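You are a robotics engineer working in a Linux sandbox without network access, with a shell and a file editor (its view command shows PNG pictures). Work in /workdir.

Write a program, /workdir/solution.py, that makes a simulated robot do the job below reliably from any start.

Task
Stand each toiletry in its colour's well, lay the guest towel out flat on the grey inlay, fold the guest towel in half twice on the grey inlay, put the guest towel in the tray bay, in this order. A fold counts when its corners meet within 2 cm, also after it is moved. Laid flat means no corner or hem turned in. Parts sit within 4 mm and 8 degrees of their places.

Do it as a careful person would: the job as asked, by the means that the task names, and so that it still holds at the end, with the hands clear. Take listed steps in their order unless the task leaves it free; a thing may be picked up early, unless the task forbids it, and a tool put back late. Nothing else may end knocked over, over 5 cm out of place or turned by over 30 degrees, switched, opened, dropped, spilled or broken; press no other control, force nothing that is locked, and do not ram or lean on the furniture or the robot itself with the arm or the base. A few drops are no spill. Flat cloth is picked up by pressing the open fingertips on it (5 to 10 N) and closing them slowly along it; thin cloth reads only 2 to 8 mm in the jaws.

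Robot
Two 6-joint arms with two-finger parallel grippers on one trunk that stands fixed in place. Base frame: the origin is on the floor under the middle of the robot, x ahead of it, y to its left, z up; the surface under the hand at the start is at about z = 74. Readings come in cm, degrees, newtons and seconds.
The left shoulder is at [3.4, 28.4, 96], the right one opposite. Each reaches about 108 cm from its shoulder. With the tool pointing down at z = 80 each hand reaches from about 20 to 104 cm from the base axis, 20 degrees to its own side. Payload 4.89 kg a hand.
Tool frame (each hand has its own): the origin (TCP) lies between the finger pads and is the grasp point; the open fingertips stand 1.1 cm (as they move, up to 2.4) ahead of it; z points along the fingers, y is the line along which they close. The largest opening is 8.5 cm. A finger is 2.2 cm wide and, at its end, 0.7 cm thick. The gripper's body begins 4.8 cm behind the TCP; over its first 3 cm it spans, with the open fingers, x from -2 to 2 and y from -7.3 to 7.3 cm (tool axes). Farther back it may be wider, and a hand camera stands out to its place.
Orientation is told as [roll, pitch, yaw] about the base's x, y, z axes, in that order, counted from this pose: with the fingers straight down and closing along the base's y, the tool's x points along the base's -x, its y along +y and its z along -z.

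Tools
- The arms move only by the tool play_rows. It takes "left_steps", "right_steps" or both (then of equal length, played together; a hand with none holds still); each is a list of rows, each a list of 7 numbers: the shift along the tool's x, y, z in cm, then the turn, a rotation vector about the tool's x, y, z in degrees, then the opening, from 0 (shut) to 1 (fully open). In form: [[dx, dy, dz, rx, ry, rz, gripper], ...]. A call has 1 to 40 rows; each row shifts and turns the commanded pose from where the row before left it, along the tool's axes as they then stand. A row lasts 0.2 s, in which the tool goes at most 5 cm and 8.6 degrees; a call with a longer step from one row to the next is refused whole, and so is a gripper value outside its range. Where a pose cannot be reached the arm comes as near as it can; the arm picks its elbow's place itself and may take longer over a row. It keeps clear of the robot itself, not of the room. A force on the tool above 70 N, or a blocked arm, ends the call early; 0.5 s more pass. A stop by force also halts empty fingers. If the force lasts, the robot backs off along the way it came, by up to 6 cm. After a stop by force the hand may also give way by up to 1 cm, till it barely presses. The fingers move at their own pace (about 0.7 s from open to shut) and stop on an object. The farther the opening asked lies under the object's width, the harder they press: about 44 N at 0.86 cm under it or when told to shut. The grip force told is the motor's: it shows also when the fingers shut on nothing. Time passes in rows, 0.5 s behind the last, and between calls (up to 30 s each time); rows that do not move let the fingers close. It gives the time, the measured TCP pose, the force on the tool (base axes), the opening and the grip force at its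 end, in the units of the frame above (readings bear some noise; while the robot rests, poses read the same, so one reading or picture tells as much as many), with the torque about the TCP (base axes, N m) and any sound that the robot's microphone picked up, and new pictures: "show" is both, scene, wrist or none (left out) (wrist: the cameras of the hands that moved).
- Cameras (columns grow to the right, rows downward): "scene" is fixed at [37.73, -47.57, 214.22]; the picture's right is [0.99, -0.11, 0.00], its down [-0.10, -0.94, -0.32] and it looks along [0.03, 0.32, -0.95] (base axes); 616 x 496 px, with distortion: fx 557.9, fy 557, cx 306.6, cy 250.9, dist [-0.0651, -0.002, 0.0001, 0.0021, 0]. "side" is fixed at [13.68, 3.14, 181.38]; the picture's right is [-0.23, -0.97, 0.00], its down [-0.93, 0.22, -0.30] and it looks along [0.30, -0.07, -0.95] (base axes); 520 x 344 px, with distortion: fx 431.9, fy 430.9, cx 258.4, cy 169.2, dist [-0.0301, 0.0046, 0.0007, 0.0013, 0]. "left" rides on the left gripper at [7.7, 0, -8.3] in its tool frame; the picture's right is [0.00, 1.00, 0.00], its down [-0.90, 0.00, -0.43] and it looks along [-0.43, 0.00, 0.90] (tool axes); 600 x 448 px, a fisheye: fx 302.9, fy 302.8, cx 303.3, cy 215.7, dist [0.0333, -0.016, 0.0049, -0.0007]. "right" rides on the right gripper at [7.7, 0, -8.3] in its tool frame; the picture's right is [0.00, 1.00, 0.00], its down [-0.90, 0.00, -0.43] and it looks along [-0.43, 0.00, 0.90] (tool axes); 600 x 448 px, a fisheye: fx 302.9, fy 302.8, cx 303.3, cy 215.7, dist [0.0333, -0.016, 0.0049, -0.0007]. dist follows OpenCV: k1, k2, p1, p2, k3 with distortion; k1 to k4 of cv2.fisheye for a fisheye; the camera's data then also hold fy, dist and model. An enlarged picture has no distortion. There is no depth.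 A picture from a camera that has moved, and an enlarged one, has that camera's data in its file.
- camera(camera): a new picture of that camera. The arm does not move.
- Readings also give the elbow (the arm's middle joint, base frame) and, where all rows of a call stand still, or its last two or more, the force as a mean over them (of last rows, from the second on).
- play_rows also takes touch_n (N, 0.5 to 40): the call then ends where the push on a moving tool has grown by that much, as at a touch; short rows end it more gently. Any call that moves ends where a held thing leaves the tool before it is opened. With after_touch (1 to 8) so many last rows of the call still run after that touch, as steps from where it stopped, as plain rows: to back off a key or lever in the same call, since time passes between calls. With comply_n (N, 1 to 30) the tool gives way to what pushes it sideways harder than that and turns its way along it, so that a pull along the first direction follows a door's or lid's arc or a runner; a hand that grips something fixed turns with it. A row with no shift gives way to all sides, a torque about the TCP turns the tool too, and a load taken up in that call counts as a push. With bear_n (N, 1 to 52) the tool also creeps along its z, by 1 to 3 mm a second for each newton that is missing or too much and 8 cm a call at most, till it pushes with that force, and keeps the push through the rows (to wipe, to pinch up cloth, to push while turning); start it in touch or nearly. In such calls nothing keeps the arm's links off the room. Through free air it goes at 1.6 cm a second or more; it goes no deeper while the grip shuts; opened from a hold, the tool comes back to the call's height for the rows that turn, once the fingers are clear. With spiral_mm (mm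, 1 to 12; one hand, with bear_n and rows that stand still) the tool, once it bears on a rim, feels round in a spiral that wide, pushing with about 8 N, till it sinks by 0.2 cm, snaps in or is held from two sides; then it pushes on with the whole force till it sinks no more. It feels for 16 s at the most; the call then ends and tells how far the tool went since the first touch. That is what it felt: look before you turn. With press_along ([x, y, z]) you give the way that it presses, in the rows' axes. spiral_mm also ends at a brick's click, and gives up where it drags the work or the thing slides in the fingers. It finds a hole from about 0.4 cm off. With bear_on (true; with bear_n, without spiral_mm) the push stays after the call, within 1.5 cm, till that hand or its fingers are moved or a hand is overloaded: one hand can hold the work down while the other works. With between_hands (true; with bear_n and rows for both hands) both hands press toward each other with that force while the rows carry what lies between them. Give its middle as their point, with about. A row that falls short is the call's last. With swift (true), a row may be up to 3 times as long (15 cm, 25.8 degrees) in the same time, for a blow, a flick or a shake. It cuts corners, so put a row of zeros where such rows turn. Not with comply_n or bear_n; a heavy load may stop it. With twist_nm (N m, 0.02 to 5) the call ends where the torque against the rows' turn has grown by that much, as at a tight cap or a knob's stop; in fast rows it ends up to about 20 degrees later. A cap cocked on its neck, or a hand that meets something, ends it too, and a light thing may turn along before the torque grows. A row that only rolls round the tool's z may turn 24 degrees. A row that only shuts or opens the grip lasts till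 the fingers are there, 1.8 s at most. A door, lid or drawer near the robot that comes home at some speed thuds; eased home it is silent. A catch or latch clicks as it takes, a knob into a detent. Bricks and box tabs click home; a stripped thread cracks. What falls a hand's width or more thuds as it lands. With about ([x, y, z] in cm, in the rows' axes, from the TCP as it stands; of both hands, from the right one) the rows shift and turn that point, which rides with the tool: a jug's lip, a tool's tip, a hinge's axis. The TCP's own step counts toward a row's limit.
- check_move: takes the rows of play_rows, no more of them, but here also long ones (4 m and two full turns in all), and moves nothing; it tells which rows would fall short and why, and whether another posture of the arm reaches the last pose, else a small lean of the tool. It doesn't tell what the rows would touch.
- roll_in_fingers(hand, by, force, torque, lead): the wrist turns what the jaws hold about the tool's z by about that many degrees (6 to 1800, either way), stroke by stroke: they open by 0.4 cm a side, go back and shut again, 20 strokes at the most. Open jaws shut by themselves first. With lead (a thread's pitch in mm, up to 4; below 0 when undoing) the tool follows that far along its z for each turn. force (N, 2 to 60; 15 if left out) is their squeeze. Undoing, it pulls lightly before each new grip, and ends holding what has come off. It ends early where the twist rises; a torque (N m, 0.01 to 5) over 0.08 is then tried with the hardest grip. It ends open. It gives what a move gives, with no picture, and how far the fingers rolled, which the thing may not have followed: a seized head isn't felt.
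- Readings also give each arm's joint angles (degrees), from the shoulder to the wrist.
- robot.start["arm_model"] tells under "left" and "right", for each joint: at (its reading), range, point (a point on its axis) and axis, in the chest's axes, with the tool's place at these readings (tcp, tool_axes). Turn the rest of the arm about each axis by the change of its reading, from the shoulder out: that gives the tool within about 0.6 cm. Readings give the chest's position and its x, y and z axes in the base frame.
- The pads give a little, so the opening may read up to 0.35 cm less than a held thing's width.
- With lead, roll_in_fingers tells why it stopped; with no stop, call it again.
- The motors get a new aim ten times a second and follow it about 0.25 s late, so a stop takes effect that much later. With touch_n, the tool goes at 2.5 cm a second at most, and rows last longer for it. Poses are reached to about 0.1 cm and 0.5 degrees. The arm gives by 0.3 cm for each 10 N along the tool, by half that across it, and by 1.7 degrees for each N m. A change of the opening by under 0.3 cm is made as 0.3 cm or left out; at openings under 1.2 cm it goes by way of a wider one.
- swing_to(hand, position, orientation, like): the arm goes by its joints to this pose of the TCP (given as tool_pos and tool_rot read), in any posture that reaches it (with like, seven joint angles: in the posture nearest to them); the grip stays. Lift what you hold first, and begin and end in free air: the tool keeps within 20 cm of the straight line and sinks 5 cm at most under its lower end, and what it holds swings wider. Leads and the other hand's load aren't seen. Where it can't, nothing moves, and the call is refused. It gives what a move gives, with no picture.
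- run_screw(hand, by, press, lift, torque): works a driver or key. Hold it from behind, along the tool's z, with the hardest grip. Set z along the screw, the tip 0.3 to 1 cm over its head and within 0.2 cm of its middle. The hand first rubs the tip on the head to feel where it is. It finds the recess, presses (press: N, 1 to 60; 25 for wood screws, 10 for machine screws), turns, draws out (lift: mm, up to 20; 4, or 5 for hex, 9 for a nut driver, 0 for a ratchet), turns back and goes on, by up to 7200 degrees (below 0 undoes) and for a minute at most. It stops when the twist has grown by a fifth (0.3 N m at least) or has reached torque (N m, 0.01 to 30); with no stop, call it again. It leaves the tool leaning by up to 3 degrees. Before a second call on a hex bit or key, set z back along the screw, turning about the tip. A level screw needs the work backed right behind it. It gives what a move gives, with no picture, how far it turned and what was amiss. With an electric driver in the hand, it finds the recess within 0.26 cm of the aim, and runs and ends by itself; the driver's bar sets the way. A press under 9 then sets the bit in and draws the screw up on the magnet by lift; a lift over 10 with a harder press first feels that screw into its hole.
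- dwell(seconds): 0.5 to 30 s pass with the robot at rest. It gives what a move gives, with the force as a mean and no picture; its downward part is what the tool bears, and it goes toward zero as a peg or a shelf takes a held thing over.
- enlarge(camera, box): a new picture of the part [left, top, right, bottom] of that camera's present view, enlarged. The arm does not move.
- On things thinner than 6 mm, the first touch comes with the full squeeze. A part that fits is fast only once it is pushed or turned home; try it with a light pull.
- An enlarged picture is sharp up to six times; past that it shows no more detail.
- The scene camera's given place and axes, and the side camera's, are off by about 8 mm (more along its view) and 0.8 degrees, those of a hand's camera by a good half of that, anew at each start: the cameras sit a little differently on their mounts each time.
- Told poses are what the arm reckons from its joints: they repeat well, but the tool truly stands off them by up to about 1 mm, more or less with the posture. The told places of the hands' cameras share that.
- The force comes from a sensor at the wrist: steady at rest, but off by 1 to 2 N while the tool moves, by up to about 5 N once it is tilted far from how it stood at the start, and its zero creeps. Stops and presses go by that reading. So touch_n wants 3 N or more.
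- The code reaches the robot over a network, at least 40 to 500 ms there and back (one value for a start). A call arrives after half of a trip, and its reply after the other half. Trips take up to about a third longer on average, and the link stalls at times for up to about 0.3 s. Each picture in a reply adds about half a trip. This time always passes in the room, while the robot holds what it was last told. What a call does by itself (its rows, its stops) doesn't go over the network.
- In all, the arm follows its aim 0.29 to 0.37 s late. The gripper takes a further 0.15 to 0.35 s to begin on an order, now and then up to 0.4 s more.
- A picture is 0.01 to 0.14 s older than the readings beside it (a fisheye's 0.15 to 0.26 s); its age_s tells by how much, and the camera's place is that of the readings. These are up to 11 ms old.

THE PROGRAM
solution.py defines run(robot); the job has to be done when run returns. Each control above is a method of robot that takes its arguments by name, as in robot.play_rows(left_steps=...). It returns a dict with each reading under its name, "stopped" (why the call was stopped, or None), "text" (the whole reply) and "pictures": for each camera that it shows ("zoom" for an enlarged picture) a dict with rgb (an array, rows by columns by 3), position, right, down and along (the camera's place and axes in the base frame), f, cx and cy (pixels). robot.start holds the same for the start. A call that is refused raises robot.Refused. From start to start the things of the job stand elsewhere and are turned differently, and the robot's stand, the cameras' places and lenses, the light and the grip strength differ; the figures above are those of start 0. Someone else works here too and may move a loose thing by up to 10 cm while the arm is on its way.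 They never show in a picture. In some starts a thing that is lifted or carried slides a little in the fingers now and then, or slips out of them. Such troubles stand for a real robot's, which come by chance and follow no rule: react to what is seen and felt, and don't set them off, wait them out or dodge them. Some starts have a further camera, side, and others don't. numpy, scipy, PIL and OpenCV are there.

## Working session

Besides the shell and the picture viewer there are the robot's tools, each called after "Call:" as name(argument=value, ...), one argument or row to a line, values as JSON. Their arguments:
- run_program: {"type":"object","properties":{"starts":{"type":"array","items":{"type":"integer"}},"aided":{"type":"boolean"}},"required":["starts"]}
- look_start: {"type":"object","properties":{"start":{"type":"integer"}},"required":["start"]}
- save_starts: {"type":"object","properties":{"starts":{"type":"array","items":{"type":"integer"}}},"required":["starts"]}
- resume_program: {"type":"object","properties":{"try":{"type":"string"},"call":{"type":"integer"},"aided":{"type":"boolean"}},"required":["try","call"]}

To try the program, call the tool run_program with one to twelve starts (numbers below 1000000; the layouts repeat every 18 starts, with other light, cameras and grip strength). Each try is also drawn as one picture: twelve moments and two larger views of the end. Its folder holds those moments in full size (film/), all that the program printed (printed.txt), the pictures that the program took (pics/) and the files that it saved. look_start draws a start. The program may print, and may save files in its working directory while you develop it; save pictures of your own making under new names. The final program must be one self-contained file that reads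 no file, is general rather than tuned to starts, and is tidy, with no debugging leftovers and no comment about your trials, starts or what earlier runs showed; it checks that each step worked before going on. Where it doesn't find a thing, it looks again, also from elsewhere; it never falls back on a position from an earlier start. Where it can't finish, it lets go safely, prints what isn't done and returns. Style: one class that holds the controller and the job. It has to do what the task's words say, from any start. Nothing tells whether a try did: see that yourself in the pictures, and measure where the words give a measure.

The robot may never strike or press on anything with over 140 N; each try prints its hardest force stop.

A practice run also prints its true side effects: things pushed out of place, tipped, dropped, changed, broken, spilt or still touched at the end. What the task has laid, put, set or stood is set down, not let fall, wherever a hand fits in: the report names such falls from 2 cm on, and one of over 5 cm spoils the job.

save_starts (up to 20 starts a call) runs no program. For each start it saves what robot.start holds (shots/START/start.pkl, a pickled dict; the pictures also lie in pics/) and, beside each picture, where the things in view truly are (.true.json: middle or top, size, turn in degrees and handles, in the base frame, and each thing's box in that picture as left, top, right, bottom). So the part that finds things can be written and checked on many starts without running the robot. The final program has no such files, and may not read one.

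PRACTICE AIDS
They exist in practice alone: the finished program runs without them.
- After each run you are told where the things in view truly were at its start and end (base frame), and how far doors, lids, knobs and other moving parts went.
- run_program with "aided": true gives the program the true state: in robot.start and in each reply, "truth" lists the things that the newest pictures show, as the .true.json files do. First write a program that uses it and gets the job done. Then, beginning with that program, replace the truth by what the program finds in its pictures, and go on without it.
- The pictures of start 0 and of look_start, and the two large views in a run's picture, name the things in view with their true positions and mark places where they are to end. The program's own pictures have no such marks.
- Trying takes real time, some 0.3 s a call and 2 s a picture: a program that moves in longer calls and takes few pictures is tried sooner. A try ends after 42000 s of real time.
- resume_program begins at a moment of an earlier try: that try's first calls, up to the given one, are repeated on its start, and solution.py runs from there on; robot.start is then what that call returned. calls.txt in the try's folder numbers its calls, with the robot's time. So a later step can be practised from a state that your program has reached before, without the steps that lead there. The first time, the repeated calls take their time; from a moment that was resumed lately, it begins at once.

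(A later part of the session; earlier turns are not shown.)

Call:
run_program(
  starts=[50,51,43,100,101,102,103,104,105,106,107,108],
)

```text
start 50: the program ran to its end; ended at 2358 s after 1059 calls; force stops 0; side effects: none; picture: runs/045_start50/film.png
truly, at the start (base frame, cm): bath oil flask middle [41.2, 34.3, 78.7], turned 163.0 degrees; mouthwash flask middle [70.8, 19.2, 75.6], turned 7.0 degrees; hand cream flask middle [47.6, 34.4, 78.3], turned -76.0 degrees; bath salts jar middle [58.1, 34.9, 77.7], turned 0.0 degrees; sun lotion flask middle [54.1, 27.2, 78.5], turned -11.0 degrees; lip balm pot middle [43.2, 27.1, 77.3], turned 103.0 degrees; guest towel middle [57.4, 9.4, 76.3], its own corners [[53.4, 8.6, 74.3], [66.7, 2.4, 74.3], [66.3, 13.2, 74.3], [41.6, 8.6, 74.3]], 27% lying open; grey inlay top [56.0, -1.0, 74.0], turned -90.0 degrees; tray bay top [55.0, -38.1, 74.6], turned -90.0 degrees; work board middle [55.3, 31.8, 74.4], turned -92.0 degrees; bath tray middle [55.0, -41.5, 75.1], turned -90.0 degrees
truly, at the end (base frame, cm): bath oil flask middle [67.2, -49.9, 78.4], turned 24.0 degrees; mouthwash flask middle [62.4, -50.1, 78.1], turned -78.0 degrees; hand cream flask middle [57.4, -49.9, 78.0], turned -163.0 degrees; bath salts jar middle [52.6, -49.9, 77.4], turned -121.0 degrees; sun lotion flask middle [47.7, -50.0, 78.2], turned -86.0 degrees; lip balm pot middle [42.7, -50.0, 77.0], turned -92.0 degrees; guest towel middle [51.7, -23.8, 76.5], its own corners [[63.2, -14.1, 74.3], [54.6, -20.7, 74.8], [46.3, -25.7, 74.3], [50.0, -19.9, 74.3]], 26% lying open; grey inlay top [56.0, -1.0, 74.0], turned -90.0 degrees; tray bay top [55.0, -38.0, 74.6], turned -90.0 degrees; work board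 middle [55.3, 31.8, 74.4], turned -92.0 degrees; bath tray middle [55.0, -41.5, 75.1], turned -90.0 degrees; letter box door of flat 8 middle [39.2, -64.6, 100.7], turned to 0.0 degrees (shut 0.0, open 88.0); letter box door of flat 6 middle [39.2, -64.6, 113.2], turned to 0.0 degrees (shut 0.0, open 88.0)
truly, parts that move: letter box door of flat 8 turns from 0 (shut) to 88 (open) degrees: 0 at the start, 0 to 0 on the way, 0 at the end; letter box door of flat 6 turns from 0 (shut) to 88 (open) degrees: 0 at the start, 0 to 0 on the way, 0 at the end; letter box door of flat 7 turns from 0 (shut) to 88 (open) degrees: 0 at the start, 0 to 0 on the way, 0 at the end; letter box lock of flat 7 turns from 0 (shut) to 90 (open) degrees: 0 at the start, 0 to 0 on the way, 0 at the end
^^^^^^^^^^^
  File "solution.py", line 1708, in lay_out
    h.lays += 1; assert time.time() - h.t0 < LIMIT; Housekeeper.lay_out(h, c)
                        ^^^^^^^^^^^^^^^^^^^^^^^^^^
AssertionError

None fails 14 real 9187

start 51: the program ran to its end; ended at 2504 s after 1183 calls; force stops 0; side effects: none; picture: runs/045_start51/film.png
truly, at the start (base frame, cm): bath oil flask middle [51.4, 32.5, 78.7], turned 138.0 degrees; mouthwash flask middle [80.4, 21.9, 75.6], turned 80.0 degrees; hand cream flask middle [58.1, 23.4, 78.3], turned 123.0 degrees; bath salts jar middle [68.0, 36.0, 75.8], turned 166.0 degrees; sun lotion flask middle [59.3, 32.5, 78.5], turned -13.0 degrees; lip balm pot middle [47.4, 27.6, 77.3], turned -84.0 degrees; guest towel middle [58.0, 0.7, 76.3], its own corners [[53.9, 0.1, 74.3], [67.1, -6.5, 74.3], [66.8, 4.1, 74.3], [42.0, 0.6, 74.3]], 27% lying open; grey inlay top [61.0, -6.0, 74.0], turned -90.0 degrees; tray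 bay top [60.0, -43.1, 74.6], turned -90.0 degrees; bath tray middle [60.0, -46.5, 75.1], turned -90.0 degrees; work board middle [61.4, 27.1, 74.4], turned -101.0 degrees; letter box lock of flat 7 middle [61.2, -71.0, 99.0], turned to 0.0 degrees (shut 0.0, open 90.0); letter box door of flat 7 middle [71.2, -69.6, 100.7], turned to 0.0 degrees (shut 0.0, open 88.0); letter flap of flat 7 middle [71.2, -69.6, 104.0], turned to -0.0 degrees (shut 0.0, open 80.0)
truly, at the end (base frame, cm): bath oil flask middle [72.3, -55.0, 78.4], turned -150.0 degrees; mouthwash flask middle [67.4, -55.0, 78.1], turned -166.0 degrees; hand cream flask middle [62.5, -55.0, 78.0], turned 33.0 degrees; bath salts jar middle [57.5, -55.0, 77.4], turned -110.0 degrees; sun lotion flask middle [52.6, -55.0, 78.2], turned -151.0 degrees; lip balm pot middle [47.7, -55.0, 77.0], turned -125.0 degrees; guest towel middle [58.6, 5.8, 74.6], its own corners [[72.5, 15.8, 75.2], [74.1, 15.7, 75.2], [44.9, 16.5, 74.3], [43.9, 16.2, 75.8]], 51% lying open; grey inlay top [61.0, -6.0, 74.0], turned -90.0 degrees; tray bay top [60.0, -43.1, 74.6], turned -90.0 degrees; work board middle [61.4, 27.1, 74.4], turned -101.0 degrees; bath tray middle [60.0, -46.5, 75.1], turned -90.0 degrees; letter box door of flat 8 middle [44.2, -69.6, 100.7], turned to 0.0 degrees (shut 0.0, open 88.0); letter box lock of flat 7 middle [61.2, -71.0, 99.0], turned to 0.0 degrees (shut 0.0, open 90.0)
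truly, parts that move: letter box lock of flat 7 turns from 0 (shut) to 90 (open) degrees: 0 at the start, 0 to 0 on the way, 0 at the end; letter box door of flat 7 turns from 0 (shut) to 88 (open) degrees: 0 at the start, 0 to 0 on the way, 0 at the end; letter flap of flat 7 turns from 0 (shut) to 80 (open) degrees: -0 at the start, -0 to -0 on the way, -0 at the end; letter box door of flat 8 turns from 0 (shut) to 88 (open) degrees: 0 at the start, 0 to 0 on the way, 0 at the end; letter box door of flat 5 turns from 0 (shut) to 88 (open) degrees: 0 at the start, 0 to 0 on the way, 0 at the end
^^^^^^^^^^^
  File "solution.py", line 1708, in lay_out
    h.lays += 1; assert time.time() - h.t0 < LIMIT; Housekeeper.lay_out(h, c)
                        ^^^^^^^^^^^^^^^^^^^^^^^^^^
AssertionError

None fails 13 real 9195

start 43: the program ran to its end; ended at 2278 s after 1113 calls; force stops 0; side effects: none; picture: runs/045_start43/film.png
truly, at the start (base frame, cm): bath oil flask middle [58.3, 28.8, 78.7], turned 75.0 degrees; mouthwash flask middle [70.1, 34.3, 78.4], turned 103.0 degrees; hand cream flask middle [37.8, 25.7, 75.3], turned 96.0 degrees; bath salts jar middle [70.5, 25.0, 77.7], turned -80.0 degrees; sun lotion flask middle [61.1, 23.5, 78.5], turned -70.0 degrees; lip balm pot middle [45.0, 35.0, 75.5], turned -174.0 degrees; guest towel middle [61.9, 4.5, 76.3], its own corners [[57.8, 4.7, 74.3], [69.3, -4.7, 74.3], [73.8, 8.1, 74.3], [46.2, 7.2, 74.3]], 26% lying open; grey inlay top [56.0, -1.0, 74.0], turned -90.0 degrees; tray bay top [55.0, -38.1, 74.6], turned -90.0 degrees; work board middle [56.1, 28.0, 74.4], turned -84.0 degrees; bath tray middle [55.0, -41.5, 75.1], turned -90.0 degrees
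truly, at the end (base frame, cm): bath oil flask middle [67.2, -50.1, 78.4], turned -46.0 degrees; mouthwash flask middle [62.3, -50.2, 78.1], turned -17.0 degrees; hand cream flask middle [57.4, -50.1, 78.0], turned 4.0 degrees; bath salts jar middle [52.5, -50.1, 77.4], turned -170.0 degrees; sun lotion flask middle [47.6, -50.1, 78.2], turned -145.0 degrees; lip balm pot middle [42.7, -50.1, 77.0], turned -124.0 degrees; guest towel middle [53.8, 9.5, 74.6], its own corners [[39.6, 19.5, 74.3], [39.2, 21.0, 74.8], [68.4, 20.2, 75.2], [69.0, 19.9, 74.3]], 50% lying open; grey inlay top [56.0, -1.0, 74.0], turned -90.0 degrees; tray bay top [55.0, -38.2, 74.6], turned -90.0 degrees; work board middle [56.1, 28.0, 74.4], turned -84.0 degrees; bath tray middle [55.0, -41.6, 75.1], turned -90.0 degrees; letter box door of flat 8 middle [39.2, -64.6, 100.7], turned to 0.0 degrees (shut 0.0, open 88.0)
truly, parts that move: letter box door of flat 7 turns from 0 (shut) to 88 (open) degrees: 0 at the start, 0 to 0 on the way, 0 at the end; letter box door of flat 8 turns from 0 (shut) to 88 (open) degrees: 0 at the start, 0 to 0 on the way, 0 at the end; letter box lock of flat 7 turns from 0 (shut) to 90 (open) degrees: 0 at the start, 0 to 0 on the way, 0 at the end
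^^^^^^^^^^^
  File "solution.py", line 1708, in lay_out
    h.lays += 1; assert time.time() - h.t0 < LIMIT; Housekeeper.lay_out(h, c)
                        ^^^^^^^^^^^^^^^^^^^^^^^^^^
AssertionError

None fails 9 real 9148

start 100: the program ran to its end; ended at 2413 s after 1090 calls; force stops 0; side effects: none; picture: runs/045_start100/film.png
truly, at the start (base frame, cm): bath oil flask middle [39.2, 23.8, 77.8], turned 52.0 degrees; mouthwash flask middle [69.6, 28.4, 78.4], turned -93.0 degrees; hand cream flask middle [60.9, 40.9, 75.3], turned -4.0 degrees; bath salts jar middle [68.9, 34.5, 77.7], turned -36.0 degrees; sun lotion flask middle [62.3, 33.4, 78.5], turned 111.0 degrees; lip balm pot middle [46.6, 24.8, 76.4], turned 54.0 degrees; guest towel middle [50.7, -1.1, 76.4], its own corners [[46.6, -1.6, 74.3], [60.2, -7.7, 74.3], [58.3, 5.3, 74.3], [34.9, -1.5, 74.3]], 25% lying open; grey inlay top [56.0, -1.0, 74.0], turned -90.0 degrees; tray bay top [55.0, -38.1, 74.6], turned -90.0 degrees; work board middle [57.3, 31.5, 74.4], turned -93.0 degrees; letter flap of flat 7 middle [66.2, -64.6, 104.0], turned to -0.0 degrees (shut 0.0, open 80.0); letter box door of flat 5 middle [66.2, -64.6, 113.2], turned to 0.0 degrees (shut 0.0, open 88.0); bath tray middle [55.0, -41.5, 75.1], turned -90.0 degrees; letter box door of flat 7 middle [66.2, -64.6, 100.7], turned to 0.0 degrees (shut 0.0, open 88.0)
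truly, at the end (base frame, cm): bath oil flask middle [67.3, -49.9, 78.4], turned -53.0 degrees; mouthwash flask middle [62.4, -49.9, 78.1], turned -139.0 degrees; hand cream flask middle [57.4, -49.9, 78.0], turned 140.0 degrees; bath salts jar middle [52.5, -49.9, 77.4], turned -152.0 degrees; sun lotion flask middle [47.6, -49.9, 78.2], turned 131.0 degrees; lip balm pot middle [42.7, -49.9, 77.0], turned -126.0 degrees; guest towel middle [52.1, 11.0, 74.6], its own corners [[36.9, 22.1, 75.6], [37.8, 21.3, 74.3], [67.5, 21.4, 74.3], [66.1, 21.9, 75.8]], 52% lying open; grey inlay top [56.0, -1.0, 74.0], turned -90.0 degrees; tray bay top [55.0, -38.0, 74.6], turned -90.0 degrees; work board middle [57.3, 31.5, 74.4], turned -93.0 degrees; bath tray middle [55.0, -41.5, 75.1], turned -90.0 degrees
truly, parts that move: letter flap of flat 7 turns from 0 (shut) to 80 (open) degrees: -0 at the start, -0 to -0 on the way, -0 at the end; letter box door of flat 5 turns from 0 (shut) to 88 (open) degrees: 0 at the start, 0 to 0 on the way, 0 at the end; letter box door of flat 7 turns from 0 (shut) to 88 (open) degrees: 0 at the start, 0 to 0 on the way, 0 at the end; letter box lock of flat 7 turns from 0 (shut) to 90 (open) degrees: 0 at the start, 0 to 0 on the way, 0 at the end; letter box door of flat 8 turns from 0 (shut) to 88 (open) degrees: 0 at the start, 0 to 0 on the way, 0 at the end; letter flap of flat 8 turns from 0 (shut) to 80 (open) degrees: -0 at the start, -0 to -0 on the way, -0 at the end
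^^^^^^^^^^^
  File "solution.py", line 1708, in lay_out
    h.lays += 1; assert time.time() - h.t0 < LIMIT; Housekeeper.lay_out(h, c)
                        ^^^^^^^^^^^^^^^^^^^^^^^^^^
AssertionError

None fails 18 real 9399

start 101: the program ran to its end; ended at 2479 s after 1024 calls; force stops 0; side effects: none; picture: runs/045_start101/film.png
truly, at the start (base frame, cm): bath oil flask middle [59.4, 16.1, 75.4], turned -5.0 degrees; mouthwash flask middle [55.5, 30.5, 78.4], turned 100.0 degrees; hand cream flask middle [50.8, 16.5, 75.3], turned 0.0 degrees; bath salts jar middle [66.3, 28.8, 77.7], turned -54.0 degrees; sun lotion flask middle [47.6, 27.6, 78.5], turned 155.0 degrees; lip balm pot middle [45.6, 15.9, 75.5], turned -179.0 degrees; guest towel middle [64.5, 0.3, 76.4], its own corners [[60.4, 0.3, 74.3], [72.1, -9.0, 74.3], [73.5, 3.2, 74.3], [48.8, 2.8, 74.3]], 27% lying open; grey inlay top [56.0, -6.0, 74.0], turned -90.0 degrees; tray bay top [55.0, -43.1, 74.6], turned -90.0 degrees; work board middle [55.0, 25.5, 74.4], turned -90.0 degrees; bath tray middle [55.0, -46.5, 75.1], turned -90.0 degrees; letter box door of flat 7 middle [66.2, -69.6, 100.7], turned to 0.0 degrees (shut 0.0, open 88.0); letter box door of flat 5 middle [66.2, -69.6, 113.2], turned to 0.0 degrees (shut 0.0, open 88.0); letter box lock of flat 5 middle [56.2, -71.0, 111.5], turned to 0.0 degrees (shut 0.0, open 90.0)
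truly, at the end (base frame, cm): bath oil flask middle [67.2, -55.1, 78.4], turned -43.0 degrees; mouthwash flask middle [62.3, -55.1, 78.1], turned 70.0 degrees; hand cream flask middle [57.5, -55.0, 78.0], turned 78.0 degrees; bath salts jar middle [52.6, -55.1, 77.4], turned -102.0 degrees; sun lotion flask middle [47.7, -55.0, 78.2], turned 129.0 degrees; lip balm pot middle [42.9, -55.0, 77.0], turned -169.0 degrees; guest towel middle [52.1, 7.5, 74.6], its own corners [[66.8, 17.3, 74.6], [68.8, 15.1, 74.7], [39.7, 18.2, 74.3], [38.3, 21.2, 75.6]], 53% lying open; grey inlay top [56.0, -6.0, 74.0], turned -90.0 degrees; tray bay top [55.0, -43.1, 74.6], turned -90.0 degrees; work board middle [55.0, 25.5, 74.4], turned -90.0 degrees; bath tray middle [55.0, -46.5, 75.1], turned -90.0 degrees; letter box door of flat 8 middle [39.2, -69.6, 100.7], turned to 0.0 degrees (shut 0.0, open 88.0); letter box lock of flat 5 middle [56.2, -71.0, 111.5], turned to 0.0 degrees (shut 0.0, open 90.0)
truly, parts that move: letter box door of flat 7 turns from 0 (shut) to 88 (open) degrees: 0 at the start, 0 to 0 on the way, 0 at the end; letter box door of flat 5 turns from 0 (shut) to 88 (open) degrees: 0 at the start, 0 to 0 on the way, 0 at the end; letter box lock of flat 5 turns from 0 (shut) to 90 (open) degrees: 0 at the start, 0 to 0 on the way, 0 at the end; letter box door of flat 8 turns from 0 (shut) to 88 (open) degrees: 0 at the start, 0 to 0 on the way, 0 at the end; letter flap of flat 5 turns from 0 (shut) to 80 (open) degrees: -0 at the start, -0 to -0 on the way, -0 at the end; letter box lock of flat 7 turns from 0 (shut) to 90 (open) degrees: 0 at the start, 0 to 0 on the way, 0 at the end
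^^^^^^^^^^^
  File "solution.py", line 1708, in lay_out
    h.lays += 1; assert time.time() - h.t0 < LIMIT; Housekeeper.lay_out(h, c)
                        ^^^^^^^^^^^^^^^^^^^^^^^^^^
AssertionError

None fails 11 real 9361

start 102: the program ran to its end; ended at 2405 s after 926 calls; force stops 0; side effects: none; picture: runs/045_start102/film.png
truly, at the start (base frame, cm): bath oil flask middle [66.5, 25.1, 78.7], turned -90.0 degrees; mouthwash flask middle [51.7, 21.4, 78.4], turned -152.0 degrees; hand cream flask middle [59.8, 16.6, 75.3], turned -180.0 degrees; bath salts jar middle [63.5, 30.2, 77.7], turned -176.0 degrees; sun lotion flask middle [79.5, 31.4, 75.2], turned -93.0 degrees; lip balm pot middle [48.6, 30.3, 77.3], turned -82.0 degrees; guest towel middle [57.5, -6.3, 76.4], its own corners [[53.6, -6.6, 74.3], [66.1, -13.9, 74.3], [69.0, -1.7, 74.3], [41.6, -5.1, 74.3]], 26% lying open; grey inlay top [61.0, -6.0, 74.0], turned -90.0 degrees; tray bay top [60.0, -43.1, 74.6], turned -90.0 degrees; work board middle [60.0, 25.5, 74.4], turned -90.0 degrees; bath tray middle [60.0, -46.5, 75.1], turned -90.0 degrees
truly, at the end (base frame, cm): bath oil flask middle [71.9, -54.7, 78.4], turned 171.0 degrees; mouthwash flask middle [66.9, -54.7, 78.1], turned 139.0 degrees; hand cream flask middle [62.0, -54.7, 78.0], turned 176.0 degrees; bath salts jar middle [57.2, -54.6, 77.4], turned 65.0 degrees; sun lotion flask middle [52.2, -54.6, 78.2], turned -26.0 degrees; lip balm pot middle [47.3, -54.6, 77.0], turned 161.0 degrees; guest towel middle [64.6, -6.7, 75.1], its own corners [[73.7, 17.0, 74.6], [47.7, -17.6, 74.9], [74.1, -30.0, 75.2], [61.0, -3.9, 74.3]], 48% lying open; grey inlay top [61.0, -6.0, 74.0],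 turned -90.0 degrees; tray bay top [59.7, -42.8, 74.6], turned -90.0 degrees; work board middle [60.0, 25.5, 74.4], turned -90.0 degrees; bath tray middle [59.7, -46.2, 75.1], turned -90.0 degrees; letter box door of flat 8 middle [44.2, -69.6, 100.7], turned to 0.0 degrees (shut 0.0, open 88.0); letter flap of flat 8 middle [44.2, -69.6, 104.0], turned to -0.0 degrees (shut 0.0, open 80.0); letter box door of flat 6 middle [44.2, -69.6, 113.2], turned to 0.0 degrees (shut 0.0, open 88.0); letter box lock of flat 8 middle [34.2, -71.0, 99.0], turned to 0.0 degrees (shut 0.0, open 90.0); letter box lock of flat 7 middle [61.2, -71.0, 99.0], turned to 0.0 degrees (shut 0.0, open 90.0)
truly, parts that move: letter box lock of flat 7 turns from 0 (shut) to 90 (open) degrees: 0 at the start, 0 to 0 on the way, 0 at the end; letter box door of flat 7 turns from 0 (shut) to 88 (open) degrees: 0 at the start, 0 to 0 on the way, 0 at the end; letter flap of flat 7 turns from 0 (shut) to 80 (open) degrees: -0 at the start, -0 to -0 on the way, -0 at the end; letter box door of flat 8 turns from 0 (shut) to 88 (open) degrees: 0 at the start, 0 to 0 on the way, 0 at the end; letter flap of flat 8 turns from 0 (shut) to 80 (open) degrees: -0 at the start, -0 to -0 on the way, -0 at the end; letter box lock of flat 5 turns from 0 (shut) to 90 (open) degrees: 0 at the start, 0 to 0 on the way, 0 at the end; letter box door of flat 5 turns from 0 (shut) to 88 (open) degrees: 0 at the start, 0 to 0 on the way, 0 at the end; letter box door of flat 6 turns from 0 (shut) to 88 (open) degrees: 0 at the start, 0 to 0 on the way, 0 at the end
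^^^^^^^^^^^
  File "solution.py", line 1708, in lay_out
    h.lays += 1; assert time.time() - h.t0 < LIMIT; Housekeeper.lay_out(h, c)
                        ^^^^^^^^^^^^^^^^^^^^^^^^^^
AssertionError

None fails 9 real 9319

start 103: the program ran to its end; ended at 2551 s after 1021 calls; force stops 0; side effects: none; picture: runs/045_start103/film.png
truly, at the start (base frame, cm): bath oil flask middle [44.8, 36.2, 75.4], turned -175.0 degrees; mouthwash flask middle [51.9, 22.7, 78.4], turned -85.0 degrees; hand cream flask middle [51.2, 32.5, 77.4], turned 152.0 degrees; bath salts jar middle [67.0, 30.7, 77.7], turned -124.0 degrees; sun lotion flask middle [43.4, 22.7, 78.5], turned -84.0 degrees; lip balm pot middle [47.1, 15.4, 75.5], turned 1.0 degrees; guest towel middle [53.7, 1.0, 76.3], its own corners [[49.7, 0.7, 74.3], [62.3, -6.8, 74.3], [65.1, 6.3, 74.3], [38.0, 1.9, 74.3]], 26% lying open; grey inlay top [56.0, -6.0, 74.0], turned -90.0 degrees; tray bay top [55.0, -43.1, 74.6], turned -90.0 degrees; work board middle [53.7, 25.7, 74.4], turned -86.0 degrees; bath tray middle [55.0, -46.5, 75.1], turned -90.0 degrees
truly, at the end (base frame, cm): bath oil flask middle [67.3, -54.8, 78.4], turned 154.0 degrees; mouthwash flask middle [62.4, -54.9, 78.1], turned -175.0 degrees; hand cream flask middle [57.4, -55.0, 78.0], turned 139.0 degrees; bath salts jar middle [52.6, -54.9, 77.4], turned -101.0 degrees; sun lotion flask middle [47.6, -54.9, 78.2], turned -143.0 degrees; lip balm pot middle [42.8, -54.9, 77.0], turned -23.0 degrees; guest towel middle [56.9, -5.0, 74.3], its own corners [[46.9, 18.6, 74.7], [39.5, -25.5, 74.3], [68.8, -27.7, 74.7], [74.8, 14.3, 74.7]], 96% lying open; grey inlay top [56.0, -6.0, 74.0], turned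 -90.0 degrees; tray bay top [55.0, -43.0, 74.6], turned -90.0 degrees; work board middle [53.8, 25.7, 74.4], turned -86.0 degrees; bath tray middle [55.0, -46.5, 75.1], turned -90.0 degrees; letter box door of flat 8 middle [39.2, -69.6, 100.7], turned to 0.0 degrees (shut 0.0, open 88.0); letter box door of flat 6 middle [39.2, -69.6, 113.2], turned to 0.0 degrees (shut 0.0, open 88.0); letter box lock of flat 7 middle [56.2, -71.0, 99.0], turned to 0.0 degrees (shut 0.0, open 90.0)
truly, parts that move: letter box lock of flat 7 turns from 0 (shut) to 90 (open) degrees: 0 at the start, 0 to 0 on the way, 0 at the end; letter box door of flat 7 turns from 0 (shut) to 88 (open) degrees: 0 at the start, 0 to 0 on the way, 0 at the end; letter flap of flat 7 turns from 0 (shut) to 80 (open) degrees: -0 at the start, -0 to -0 on the way, -0 at the end; letter box door of flat 8 turns from 0 (shut) to 88 (open) degrees: 0 at the start, 0 to 0 on the way, 0 at the end; letter box door of flat 6 turns from 0 (shut) to 88 (open) degrees: 0 at the start, 0 to 0 on the way, 0 at the end
^^^^^^^^^^^
  File "solution.py", line 1708, in lay_out
    h.lays += 1; assert time.time() - h.t0 < LIMIT; Housekeeper.lay_out(h, c)
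                        ^^^^^^^^^^^^^^^^^^^^^^^^^^
AssertionError

None fails 13 real 9342

start 104: the program ran to its end; ended at 2390 s after 1100 calls; force stops 0; side effects: none; picture: runs/045_start104/film.png
truly, at the start (base frame, cm): bath oil flask middle [41.2, 34.3, 78.7], turned 163.0 degrees; mouthwash flask middle [70.8, 19.2, 75.6], turned 7.0 degrees; hand cream flask middle [47.6, 34.4, 78.3], turned -76.0 degrees; bath salts jar middle [58.1, 34.9, 77.7], turned 0.0 degrees; sun lotion flask middle [54.1, 27.2, 78.5], turned -11.0 degrees; lip balm pot middle [43.2, 27.1, 77.3], turned 103.0 degrees; guest towel middle [57.4, 9.4, 76.3], its own corners [[53.4, 8.6, 74.3], [66.7, 2.4, 74.3], [66.3, 13.2, 74.3], [41.6, 8.6, 74.3]], 27% lying open; grey inlay top [56.0, -1.0, 74.0], turned -90.0 degrees; tray bay top [55.0, -38.1, 74.6], turned -90.0 degrees; work board middle [55.3, 31.8, 74.4], turned -92.0 degrees; bath tray middle [55.0, -41.5, 75.1], turned -90.0 degrees; letter flap of flat 7 middle [66.2, -64.6, 104.0], turned to -0.0 degrees (shut 0.0, open 80.0); letter box door of flat 7 middle [66.2, -64.6, 100.7], turned to 0.0 degrees (shut 0.0, open 88.0); letter box door of flat 5 middle [66.2, -64.6, 113.2], turned to 0.0 degrees (shut 0.0, open 88.0); letter flap of flat 5 middle [66.2, -64.6, 116.5], turned to -0.0 degrees (shut 0.0, open 80.0); letter box lock of flat 7 middle [56.2, -66.0, 99.0], turned to 0.0 degrees (shut 0.0, open 90.0)
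truly, at the end (base frame, cm): bath oil flask middle [67.2, -50.0, 78.4], turned 28.0 degrees; mouthwash flask middle [62.3, -50.0, 78.1], turned -78.0 degrees; hand cream flask middle [57.4, -50.0, 78.0], turned 163.0 degrees; bath salts jar middle [52.5, -49.9, 77.4], turned -120.0 degrees; sun lotion flask middle [47.7, -50.0, 78.2], turned -86.0 degrees; lip balm pot middle [42.7, -50.0, 77.0], turned -1.0 degrees; guest towel middle [56.4, 1.5, 74.3], its own corners [[44.0, 24.6, 74.3], [39.8, -19.6, 74.3], [69.3, -21.9, 74.5], [73.0, 22.0, 75.0]], 100% lying open; grey inlay top [56.0, -1.0, 74.0], turned -90.0 degrees; tray bay top [55.0, -38.1, 74.6], turned -90.0 degrees; work board middle [55.3, 31.8, 74.4], turned -92.0 degrees; bath tray middle [55.0, -41.5, 75.1], turned -90.0 degrees; letter box door of flat 8 middle [39.2, -64.6, 100.7], turned to 0.0 degrees (shut 0.0, open 88.0); letter flap of flat 8 middle [39.2, -64.6, 104.0], turned to -0.0 degrees (shut 0.0, open 80.0); letter box door of flat 6 middle [39.2, -64.6, 113.2], turned to 0.0 degrees (shut 0.0, open 88.0); letter box lock of flat 8 middle [29.2, -66.0, 99.0], turned to 0.0 degrees (shut 0.0, open 90.0); letter box lock of flat 7 middle [56.2, -66.0, 99.0], turned to 0.0 degrees (shut 0.0, open 90.0)
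truly, parts that move: letter flap of flat 7 turns from 0 (shut) to 80 (open) degrees: -0 at the start, -0 to -0 on the way, -0 at the end; letter box door of flat 7 turns from 0 (shut) to 88 (open) degrees: 0 at the start, 0 to 0 on the way, 0 at the end; letter box door of flat 5 turns from 0 (shut) to 88 (open) degrees: 0 at the start, 0 to 0 on the way, 0 at the end; letter flap of flat 5 turns from 0 (shut) to 80 (open) degrees: -0 at the start, -0 to -0 on the way, -0 at the end; letter box lock of flat 7 turns from 0 (shut) to 90 (open) degrees: 0 at the start, 0 to 0 on the way, 0 at the end; letter box door of flat 8 turns from 0 (shut) to 88 (open) degrees: 0 at the start, 0 to 0 on the way, 0 at the end; letter flap of flat 8 turns from 0 (shut) to 80 (open) degrees: -0 at the start, -0 to -0 on the way, -0 at the end; letter box lock of flat 8 turns from 0 (shut) to 90 (open) degrees: 0 at the start, 0 to 0 on the way, 0 at the end
^^^^^^^^^^^
  File "solution.py", line 1708, in lay_out
    h.lays += 1; assert time.time() - h.t0 < LIMIT; Housekeeper.lay_out(h, c)
                        ^^^^^^^^^^^^^^^^^^^^^^^^^^
AssertionError

None fails 15 real 9344

start 105: the program ran to its end; ended at 2393 s after 1025 calls; force stops 0; side effects: none; picture: runs/045_start105/film.png
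truly, at the start (base frame, cm): bath oil flask middle [51.4, 32.5, 78.7], turned 138.0 degrees; mouthwash flask middle [80.4, 21.9, 75.6], turned 80.0 degrees; hand cream flask middle [58.1, 23.4, 78.3], turned 123.0 degrees; bath salts jar middle [68.0, 36.0, 75.8], turned 166.0 degrees; sun lotion flask middle [59.3, 32.5, 78.5], turned -13.0 degrees; lip balm pot middle [47.4, 27.6, 77.3], turned -84.0 degrees; guest towel middle [58.0, 0.7, 76.3], its own corners [[53.9, 0.1, 74.3], [67.1, -6.5, 74.3], [66.8, 4.1, 74.3], [42.0, 0.6, 74.3]], 27% lying open; grey inlay top [61.0, -6.0, 74.0], turned -90.0 degrees; tray bay top [60.0, -43.1, 74.6], turned -90.0 degrees; work board middle [61.4, 27.1, 74.4], turned -101.0 degrees; bath tray middle [60.0, -46.5, 75.1], turned -90.0 degrees; letter box door of flat 7 middle [71.2, -69.6, 100.7], turned to 0.0 degrees (shut 0.0, open 88.0); letter box door of flat 8 middle [44.2, -69.6, 100.7], turned to 0.0 degrees (shut 0.0, open 88.0)
truly, at the end (base frame, cm): bath oil flask middle [72.2, -54.9, 78.4], turned -131.0 degrees; mouthwash flask middle [67.3, -54.8, 78.1], turned 55.0 degrees; hand cream flask middle [62.5, -54.8, 78.0], turned 18.0 degrees; bath salts jar middle [57.5, -54.8, 77.4], turned -109.0 degrees; sun lotion flask middle [52.7, -54.9, 78.2], turned -135.0 degrees; lip balm pot middle [47.7, -54.8, 77.0], turned 171.0 degrees; guest towel middle [57.6, -30.1, 76.8], its own corners [[51.3, -29.7, 74.3], [45.8, -26.9, 74.6], [62.7, -25.7, 74.3], [59.0, -30.2, 74.9]], 24% lying open; grey inlay top [61.0, -6.0, 74.0], turned -90.0 degrees; tray bay top [60.0, -42.9, 74.6], turned -90.0 degrees; work board middle [61.4, 27.1, 74.4], turned -101.0 degrees; bath tray middle [60.0, -46.4, 75.1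], turned -90.0 degrees; letter box door of flat 8 middle [44.2, -69.6, 100.7], turned to 0.0 degrees (shut 0.0, open 88.0); letter box door of flat 6 middle [44.2, -69.6, 113.2], turned to 0.0 degrees (shut 0.0, open 88.0)
truly, parts that move: letter box door of flat 7 turns from 0 (shut) to 88 (open) degrees: 0 at the start, 0 to 0 on the way, 0 at the end; letter box door of flat 8 turns from 0 (shut) to 88 (open) degrees: 0 at the start, 0 to 0 on the way, 0 at the end; letter box door of flat 6 turns from 0 (shut) to 88 (open) degrees: 0 at the start, 0 to 0 on the way, 0 at the end; letter box lock of flat 7 turns from 0 (shut) to 90 (open) degrees: 0 at the start, 0 to 0 on the way, 0 at the end
^^^^^^^^^^^
  File "solution.py", line 1708, in lay_out
    h.lays += 1; assert time.time() - h.t0 < LIMIT; Housekeeper.lay_out(h, c)
                        ^^^^^^^^^^^^^^^^^^^^^^^^^^
AssertionError

None fails 12 real 9007

start 106: the program ran to its end; ended at 2414 s after 935 calls; force stops 0; side effects: none; picture: runs/045_start106/film.png
truly, at the start (base frame, cm): bath oil flask middle [57.5, 35.6, 78.7], turned -165.0 degrees; mouthwash flask middle [52.6, 28.6, 78.4], turned 116.0 degrees; hand cream flask middle [41.0, 26.2, 78.3], turned 13.0 degrees; bath salts jar middle [66.3, 36.1, 77.7], turned -14.0 degrees; sun lotion flask middle [50.6, 34.5, 78.5], turned -21.0 degrees; lip balm pot middle [42.7, 40.2, 75.5], turned 3.0 degrees; guest towel middle [62.9, 2.2, 76.4], its own corners [[58.9, 2.3, 74.3], [71.0, -5.9, 74.3], [74.4, 7.1, 74.3], [47.3, 3.6, 74.3]], 26% lying open; grey inlay top [56.0, -1.0, 74.0], turned -90.0 degrees; tray bay top [55.0, -38.1, 74.6], turned -90.0 degrees; work board middle [55.1, 30.5, 74.4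], turned -89.0 degrees; bath tray middle [55.0, -41.5, 75.1], turned -90.0 degrees
truly, at the end (base frame, cm): bath oil flask middle [67.3, -50.2, 78.4], turned 29.0 degrees; mouthwash flask middle [62.2, -50.1, 78.1], turned 7.0 degrees; hand cream flask middle [57.3, -50.0, 78.0], turned -84.0 degrees; bath salts jar middle [52.5, -50.1, 77.4], turned -54.0 degrees; sun lotion flask middle [47.6, -50.0, 78.2], turned -127.0 degrees; lip balm pot middle [42.7, -49.9, 77.0], turned -34.0 degrees; guest towel middle [54.7, -24.6, 76.5], its own corners [[47.3, -24.9, 74.3], [45.0, -20.9, 74.4], [51.1, -19.4, 74.3], [57.5, -21.7, 74.2]], 26% lying open; grey inlay top [56.0, -1.0, 74.0], turned -90.0 degrees; tray bay top [55.1, -38.0, 74.6], turned -91.0 degrees; work board middle [55.1, 30.5, 74.4], turned -89.0 degrees; bath tray middle [55.0, -41.5, 75.1], turned -91.0 degrees; letter box door of flat 8 middle [39.2, -64.6, 100.7], turned to 0.0 degrees (shut 0.0, open 88.0); letter box door of flat 6 middle [39.2, -64.6, 113.2], turned to 0.0 degrees (shut 0.0, open 88.0); letter flap of flat 6 middle [39.2, -64.6, 116.5], turned to -0.0 degrees (shut 0.0, open 80.0); letter box lock of flat 6 middle [29.2, -66.0, 111.5], turned to 0.0 degrees (shut 0.0, open 90.0)
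truly, parts that move: letter box door of flat 8 turns from 0 (shut) to 88 (open) degrees: 0 at the start, 0 to 0 on the way, 0 at the end; letter box door of flat 6 turns from 0 (shut) to 88 (open) degrees: 0 at the start, 0 to 0 on the way, 0 at the end; letter flap of flat 6 turns from 0 (shut) to 80 (open) degrees: -0 at the start, -0 to -0 on the way, -0 at the end; letter box door of flat 7 turns from 0 (shut) to 88 (open) degrees: 0 at the start, 0 to 0 on the way, 0 at the end; letter box lock of flat 6 turns from 0 (shut) to 90 (open) degrees: 0 at the start, 0 to 0 on the way, 0 at the end; letter box lock of flat 7 turns from 0 (shut) to 90 (open) degrees: 0 at the start, 0 to 0 on the way, 0 at the end
^^^^^^^^^^^
  File "solution.py", line 1708, in lay_out
    h.lays += 1; assert time.time() - h.t0 < LIMIT; Housekeeper.lay_out(h, c)
                        ^^^^^^^^^^^^^^^^^^^^^^^^^^
AssertionError

None fails 7 real 9114

start 107: the program ran to its end; ended at 2387 s after 1079 calls; force stops 0; side effects: none; picture: runs/045_start107/film.png
truly, at the start (base frame, cm): bath oil flask middle [40.8, 29.7, 78.7], turned 164.0 degrees; mouthwash flask middle [58.1, 20.9, 75.6], turned 3.0 degrees; hand cream flask middle [68.7, 24.2, 77.4], turned -141.0 degrees; bath salts jar middle [58.3, 41.3, 75.8], turned -177.0 degrees; sun lotion flask middle [52.1, 27.4, 78.5], turned 25.0 degrees; lip balm pot middle [46.1, 20.9, 75.5], turned 0.0 degrees; guest towel middle [56.3, -2.6, 76.2], its own corners [[52.2, -1.5, 74.3], [62.2, -12.7, 74.3], [69.2, -0.1, 74.3], [41.4, 2.0, 74.3]], 27% lying open; grey inlay top [56.0, -1.0, 74.0], turned -90.0 degrees; tray bay top [55.0, -38.1, 74.6], turned -90.0 degrees; bath tray middle [55.0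, -41.5, 75.1], turned -90.0 degrees; work board middle [54.2, 30.7, 74.4], turned -87.0 degrees; letter box lock of flat 7 middle [56.2, -66.0, 99.0], turned to 0.0 degrees (shut 0.0, open 90.0); letter flap of flat 7 middle [66.2, -64.6, 104.0], turned to -0.0 degrees (shut 0.0, open 80.0); letter box door of flat 7 middle [66.2, -64.6, 100.7], turned to 0.0 degrees (shut 0.0, open 88.0); letter box door of flat 5 middle [66.2, -64.6, 113.2], turned to 0.0 degrees (shut 0.0, open 88.0); letter flap of flat 8 middle [39.2, -64.6, 104.0], turned to -0.0 degrees (shut 0.0, open 80.0)
truly, at the end (base frame, cm): bath oil flask middle [67.3, -50.1, 78.4], turned 44.0 degrees; mouthwash flask middle [62.5, -50.0, 78.1], turned 55.0 degrees; hand cream flask middle [57.5, -50.1, 78.0], turned 130.0 degrees; bath salts jar middle [52.6, -50.0, 77.4], turned -130.0 degrees; sun lotion flask middle [47.7, -50.0, 78.2], turned -50.0 degrees; lip balm pot middle [42.8, -50.1, 77.0], turned -26.0 degrees; guest towel middle [54.2, -22.3, 76.1], its own corners [[48.4, -21.2, 74.3], [45.0, -19.1, 74.5], [52.9, -16.8, 74.3], [59.9, -21.1, 74.3]], 27% lying open; grey inlay top [56.0, -1.0, 74.0], turned -90.0 degrees; tray bay top [55.0, -38.1, 74.6], turned -90.0 degrees; work board middle [54.2, 30.7, 74.4], turned -87.0 degrees; bath tray middle [55.0, -41.5, 75.1], turned -90.0 degrees; letter box door of flat 8 middle [39.2, -64.6, 100.7], turned to 0.0 degrees (shut 0.0, open 88.0); letter flap of flat 8 middle [39.2, -64.6, 104.0], turned to -0.0 degrees (shut 0.0, open 80.0); letter box door of flat 6 middle [39.2, -64.6, 113.2], turned to 0.0 degrees (shut 0.0, open 88.0); letter box lock of flat 8 middle [29.2, -66.0, 99.0], turned to 0.0 degrees (shut 0.0, open 90.0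); letter box lock of flat 7 middle [56.2, -66.0, 99.0], turned to 0.0 degrees (shut 0.0, open 90.0)
truly, parts that move: letter box lock of flat 7 turns from 0 (shut) to 90 (open) degrees: 0 at the start, 0 to 0 on the way, 0 at the end; letter flap of flat 7 turns from 0 (shut) to 80 (open) degrees: -0 at the start, -0 to -0 on the way, -0 at the end; letter box door of flat 7 turns from 0 (shut) to 88 (open) degrees: 0 at the start, 0 to 0 on the way, 0 at the end; letter box door of flat 5 turns from 0 (shut) to 88 (open) degrees: 0 at the start, 0 to 0 on the way, 0 at the end; letter flap of flat 8 turns from 0 (shut) to 80 (open) degrees: -0 at the start, -0 to -0 on the way, -0 at the end; letter box door of flat 8 turns from 0 (shut) to 88 (open) degrees: 0 at the start, 0 to 0 on the way, 0 at the end; letter box lock of flat 8 turns from 0 (shut) to 90 (open) degrees: 0 at the start, 0 to 0 on the way, 0 at the end; letter box door of flat 6 turns from 0 (shut) to 88 (open) degrees: 0 at the start, 0 to 0 on the way, 0 at the end
^^^^^^^^^^^
  File "solution.py", line 1708, in lay_out
    h.lays += 1; assert time.time() - h.t0 < LIMIT; Housekeeper.lay_out(h, c)
                        ^^^^^^^^^^^^^^^^^^^^^^^^^^
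AssertionError

None fails 10 real 9549

start 108: the program ran to its end; ended at 2301 s after 1041 calls; force stops 0; side effects: none; picture: runs/045_start108/film.png
truly, at the start (base frame, cm): bath oil flask middle [52.5, 32.1, 78.7], turned 101.0 degrees; mouthwash flask middle [40.3, 25.9, 78.4], turned -7.0 degrees; hand cream flask middle [57.9, 37.6, 75.3], turned 169.0 degrees; bath salts jar middle [60.8, 25.8, 77.7], turned -121.0 degrees; sun lotion flask middle [71.9, 33.4, 75.2], turned -48.0 degrees; lip balm pot middle [47.9, 25.9, 77.3], turned -119.0 degrees; guest towel middle [65.1, -3.7, 76.3], its own corners [[61.4, -2.0, 74.3], [70.0, -14.5, 74.3], [75.3, -4.3, 74.3], [50.8, 3.0, 74.3]], 27% lying open; grey inlay top [56.0, -1.0, 74.0], turned -90.0 degrees; tray bay top [55.0, -38.1, 74.6], turned -90.0 degrees; work board middle [53.7, 27.9, 74.4], turned -100.0 degrees; letter box door of flat 5 middle [66.2, -64.6, 113.2], turned to 0.0 degrees (shut 0.0, open 88.0); letter flap of flat 7 middle [66.2, -64.6, 104.0], turned to -0.0 degrees (shut 0.0, open 80.0); letter box door of flat 7 middle [66.2, -64.6, 100.7], turned to 0.0 degrees (shut 0.0, open 88.0); letter box lock of flat 7 middle [56.2, -66.0, 99.0], turned to 0.0 degrees (shut 0.0, open 90.0); bath tray middle [55.0, -41.5, 75.1], turned -90.0 degrees; letter box door of flat 6 middle [39.2, -64.6, 113.2], turned to 0.0 degrees (shut 0.0, open 88.0)
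truly, at the end (base frame, cm): bath oil flask middle [67.0, -50.0, 78.4], turned -20.0 degrees; mouthwash flask middle [62.1, -49.8, 78.1], turned -99.0 degrees; hand cream flask middle [57.3, -49.8, 78.0], turned -42.0 degrees; bath salts jar middle [52.3, -49.7, 77.4], turned 146.0 degrees; sun lotion flask middle [47.5, -49.4, 78.2], turned 130.0 degrees; lip balm pot middle [42.5, -49.4, 77.0], turned 45.0 degrees; guest towel middle [53.7, 9.0, 74.6], its own corners [[39.8, 21.6, 74.3], [39.7, 20.0, 74.4], [69.1, 18.1, 74.3], [68.4, 18.8, 76.0]], 50% lying open; grey inlay top [56.0, -1.0, 74.0], turned -90.0 degrees; tray bay top [55.1, -37.7, 74.6], turned -91.0 degrees; work board middle [54.6, 28.0, 74.4], turned -99.0 degrees; bath tray middle [55.0, -41.2, 75.1], turned -91.0 degrees; letter box door of flat 6 middle [39.2, -64.6, 113.2], turned to 0.0 degrees (shut 0.0, open 88.0)
truly, parts that move: letter box door of flat 5 turns from 0 (shut) to 88 (open) degrees: 0 at the start, 0 to 0 on the way, 0 at the end; letter flap of flat 7 turns from 0 (shut) to 80 (open) degrees: -0 at the start, -0 to -0 on the way, -0 at the end; letter box door of flat 7 turns from 0 (shut) to 88 (open) degrees: 0 at the start, 0 to 0 on the way, 0 at the end; letter box lock of flat 7 turns from 0 (shut) to 90 (open) degrees: 0 at the start, 0 to 0 on the way, 0 at the end; letter box door of flat 6 turns from 0 (shut) to 88 (open) degrees: 0 at the start, 0 to 0 on the way, 0 at the end; letter box door of flat 8 turns from 0 (shut) to 88 (open) degrees: 0 at the start, 0 to 0 on the way, 0 at the end
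^^^^^^^^^^^
  File "solution.py", line 1708, in lay_out
    h.lays += 1; assert time.time() - h.t0 < LIMIT; Housekeeper.lay_out(h, c)
                        ^^^^^^^^^^^^^^^^^^^^^^^^^^
AssertionError

None fails 15 real 9002
```

```bash
cd /workdir/dev; for r in ../runs/045_*; do echo -n "${r##*start}: "; grep "^see_to_towel" $r/log.txt | cut -c15-70 | sort | uniq -c | tr -s ' ' | tr '\n' ';'; echo; done; grep -m1 -B22 "^see_to_towel" ../runs/045_start106/log.txt | grep -v "look_from" | cut -c1-420
```

```text
100:  4 the left arm fell short;
101:  6 the left arm fell short;
102:  4 the left arm fell short;
103:  5 the left arm fell short;
104:  4 the left arm fell short;
105:  4 the left arm fell short;
106:  3 the left arm fell short;
107:  5 the left arm fell short;
108:  6 the left arm fell short;
43:  6 the left arm fell short;
50:  5 the left arm fell short;
51:  7 the left arm fell short;
SEEN area 1335 -18.3,-22.0 46 f0.3 s1.0 | 10.7,-22.5 135 f0.3 s-1.0 | 10.9,22.0 -138 f0.6 s0.9 | -18.0,23.1 -45 f0.2 s-0.9
SQUARED True sides 29.5,44.4,29.7,45.0 out 0.4 in 0.6
  #489 S108 flat
  #490 t1267 take_edge>pinch>travel L -16.9,-21.4,3.6/6,-0,-0 F0,-1,1 w3.89/0 R 9.8,-21.9,3.8/6,-0,-1 F-1,1,0 w3.91/0 
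  #491 t1273 fold_once>take_edge>pinch L -16.9,-19.5,2.6/6,-0,-1 F-0,-4,10 w0.37/39 R 9.9,-19.8,2.6/6,-0,-1 F-1,-1,10 w0.37/39 
  #492 t1279 see_to_towel>fold_once>fold_over L -18.0,20.8,3.7/0,0,-2 F2,-2,2 w0.32/39 R 8.8,19.4,3.4/-0,0,-2 F-1,1,2 w0.37/39 
  #493 t1286 fold_over>release>grip L -18.1,20.7,3.7/0,0,-2 F0,-1,1 w2.48/0 R 8.8,19.4,3.4/-0,0,-2 F-0,1,0 w2.44/0 
  #494 t1289 fold_once>fold_over>release L -18.2,24.7,10.6/0,0,-2 F0,-1,1 w2.48/0 R 8.7,23.4,10.3/-0,0,-2 F-0,1,-0 w2.44/0 
DATA {"t0": 687.9, "lays0": 0, "limit": 1.7, "lean": 6, "t1": 1258.7, "lays": 4, "n_flat": 108, "quad0": [[-18.44, -22.0], [11.07, -22.36], [11.42, 22.02], [-18.25, 22.99]], "w1": [0.37, 0.37], "tips1": [[-18.04, 20.76, 1.29], [8.83, 19.42, 1.0]], "wend1": [0.32, 0.37]}
see_to_towel: the left arm fell short
```

```bash
cd /workdir/dev; for s in 106 101 51; do grep -m1 -B6 "^see_to_towel" ../runs/045_start$s/log.txt | grep "travel" | cut -c1-200; done;  grep -m1 -A14 "fold_once>fold_over>release" ../runs/044_start47/log.txt | grep "travel" | cut -c1-200; grep -h "short" ../runs/045_*/log.txt | cut -c1-60 | sort | uniq -c | sort -rn | head -5
```

```text
  #495 t1294 inspect_towel>look_from>travel L -9.0,22.4,24.0/18,-0,-90 F1,-0,1 w8.51/0 R 10.3,-2.3,24.0/-18,0,90 F0,1,0 w8.51/0 
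  #498 t1299 inspect_towel>look_from>travel L 5.4,22.9,24.0/18,-0,-90 F0,-1,0 w8.51/0 R 7.4,-1.8,24.0/-18,-0,90 F0,0,-0 w8.51/0  left hand out of reach, approached as far as the arm can: row 7 (row 7:
  #354 t850 inspect_towel>look_from>travel L -9.0,22.4,24.0/18,-0,-90 F0,-0,-0 w8.51/0 R 10.2,-2.3,24.1/-18,-0,90 F0,-0,0 w8.51/0 
  #357 t854 inspect_towel>look_from>travel L 5.8,22.9,24.0/18,0,-90 F-1,-1,-1 w8.51/0 R 7.4,-1.8,24.0/-18,-0,90 F1,-0,-1 w8.51/0  left hand out of reach, approached as far as the arm can: row 7 (row 7
  #473 t1012 inspect_towel>look_from>travel L -9.0,22.3,24.0/18,0,-90 F0,-0,-2 w8.52/0 R 10.1,-2.3,24.1/-18,-0,90 F1,-0,0 w8.48/0 
  #476 t1014 inspect_towel>look_from>travel L 7.2,22.9,24.0/18,0,-90 F0,0,-1 w8.52/0 R 6.7,-1.8,24.0/-18,0,90 F2,-0,0 w8.48/0  left hand out of reach, approached as far as the arm can: row 7 (row 7: t
  #325 t679 inspect_towel>look_from>travel L -9.0,22.3,23.9/18,0,-90 F-0,-0,-1 w8.51/0 R 10.2,-2.3,24.0/-18,-0,90 F1,-0,0 w8.51/0 
  #328 t682 inspect_towel>look_from>travel L 10.2,23.0,24.0/18,0,-90 F-0,-0,-1 w8.51/0 
  #330 t686 inspect_towel>look_from>travel L -14.1,23.0,23.9/18,-0,-90 F0,-0,-0 w8.51/0 R -13.9,-2.4,24.1/-18,0,90 F1,-1,-0 w8.51/0 
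     59 see_to_towel: the left arm fell short
      1   #981 t2160 inspect_towel>look_from>travel L 5.7,22.8,24.0/
      1   #975 t2268 inspect_towel>look_from>travel L 7.2,23.0,24.1/
      1   #973 t2007 inspect_towel>look_from>travel L 5.6,22.8,23.9/
      1   #961 t2091 inspect_towel>look_from>travel L 5.6,22.8,24.0/
```

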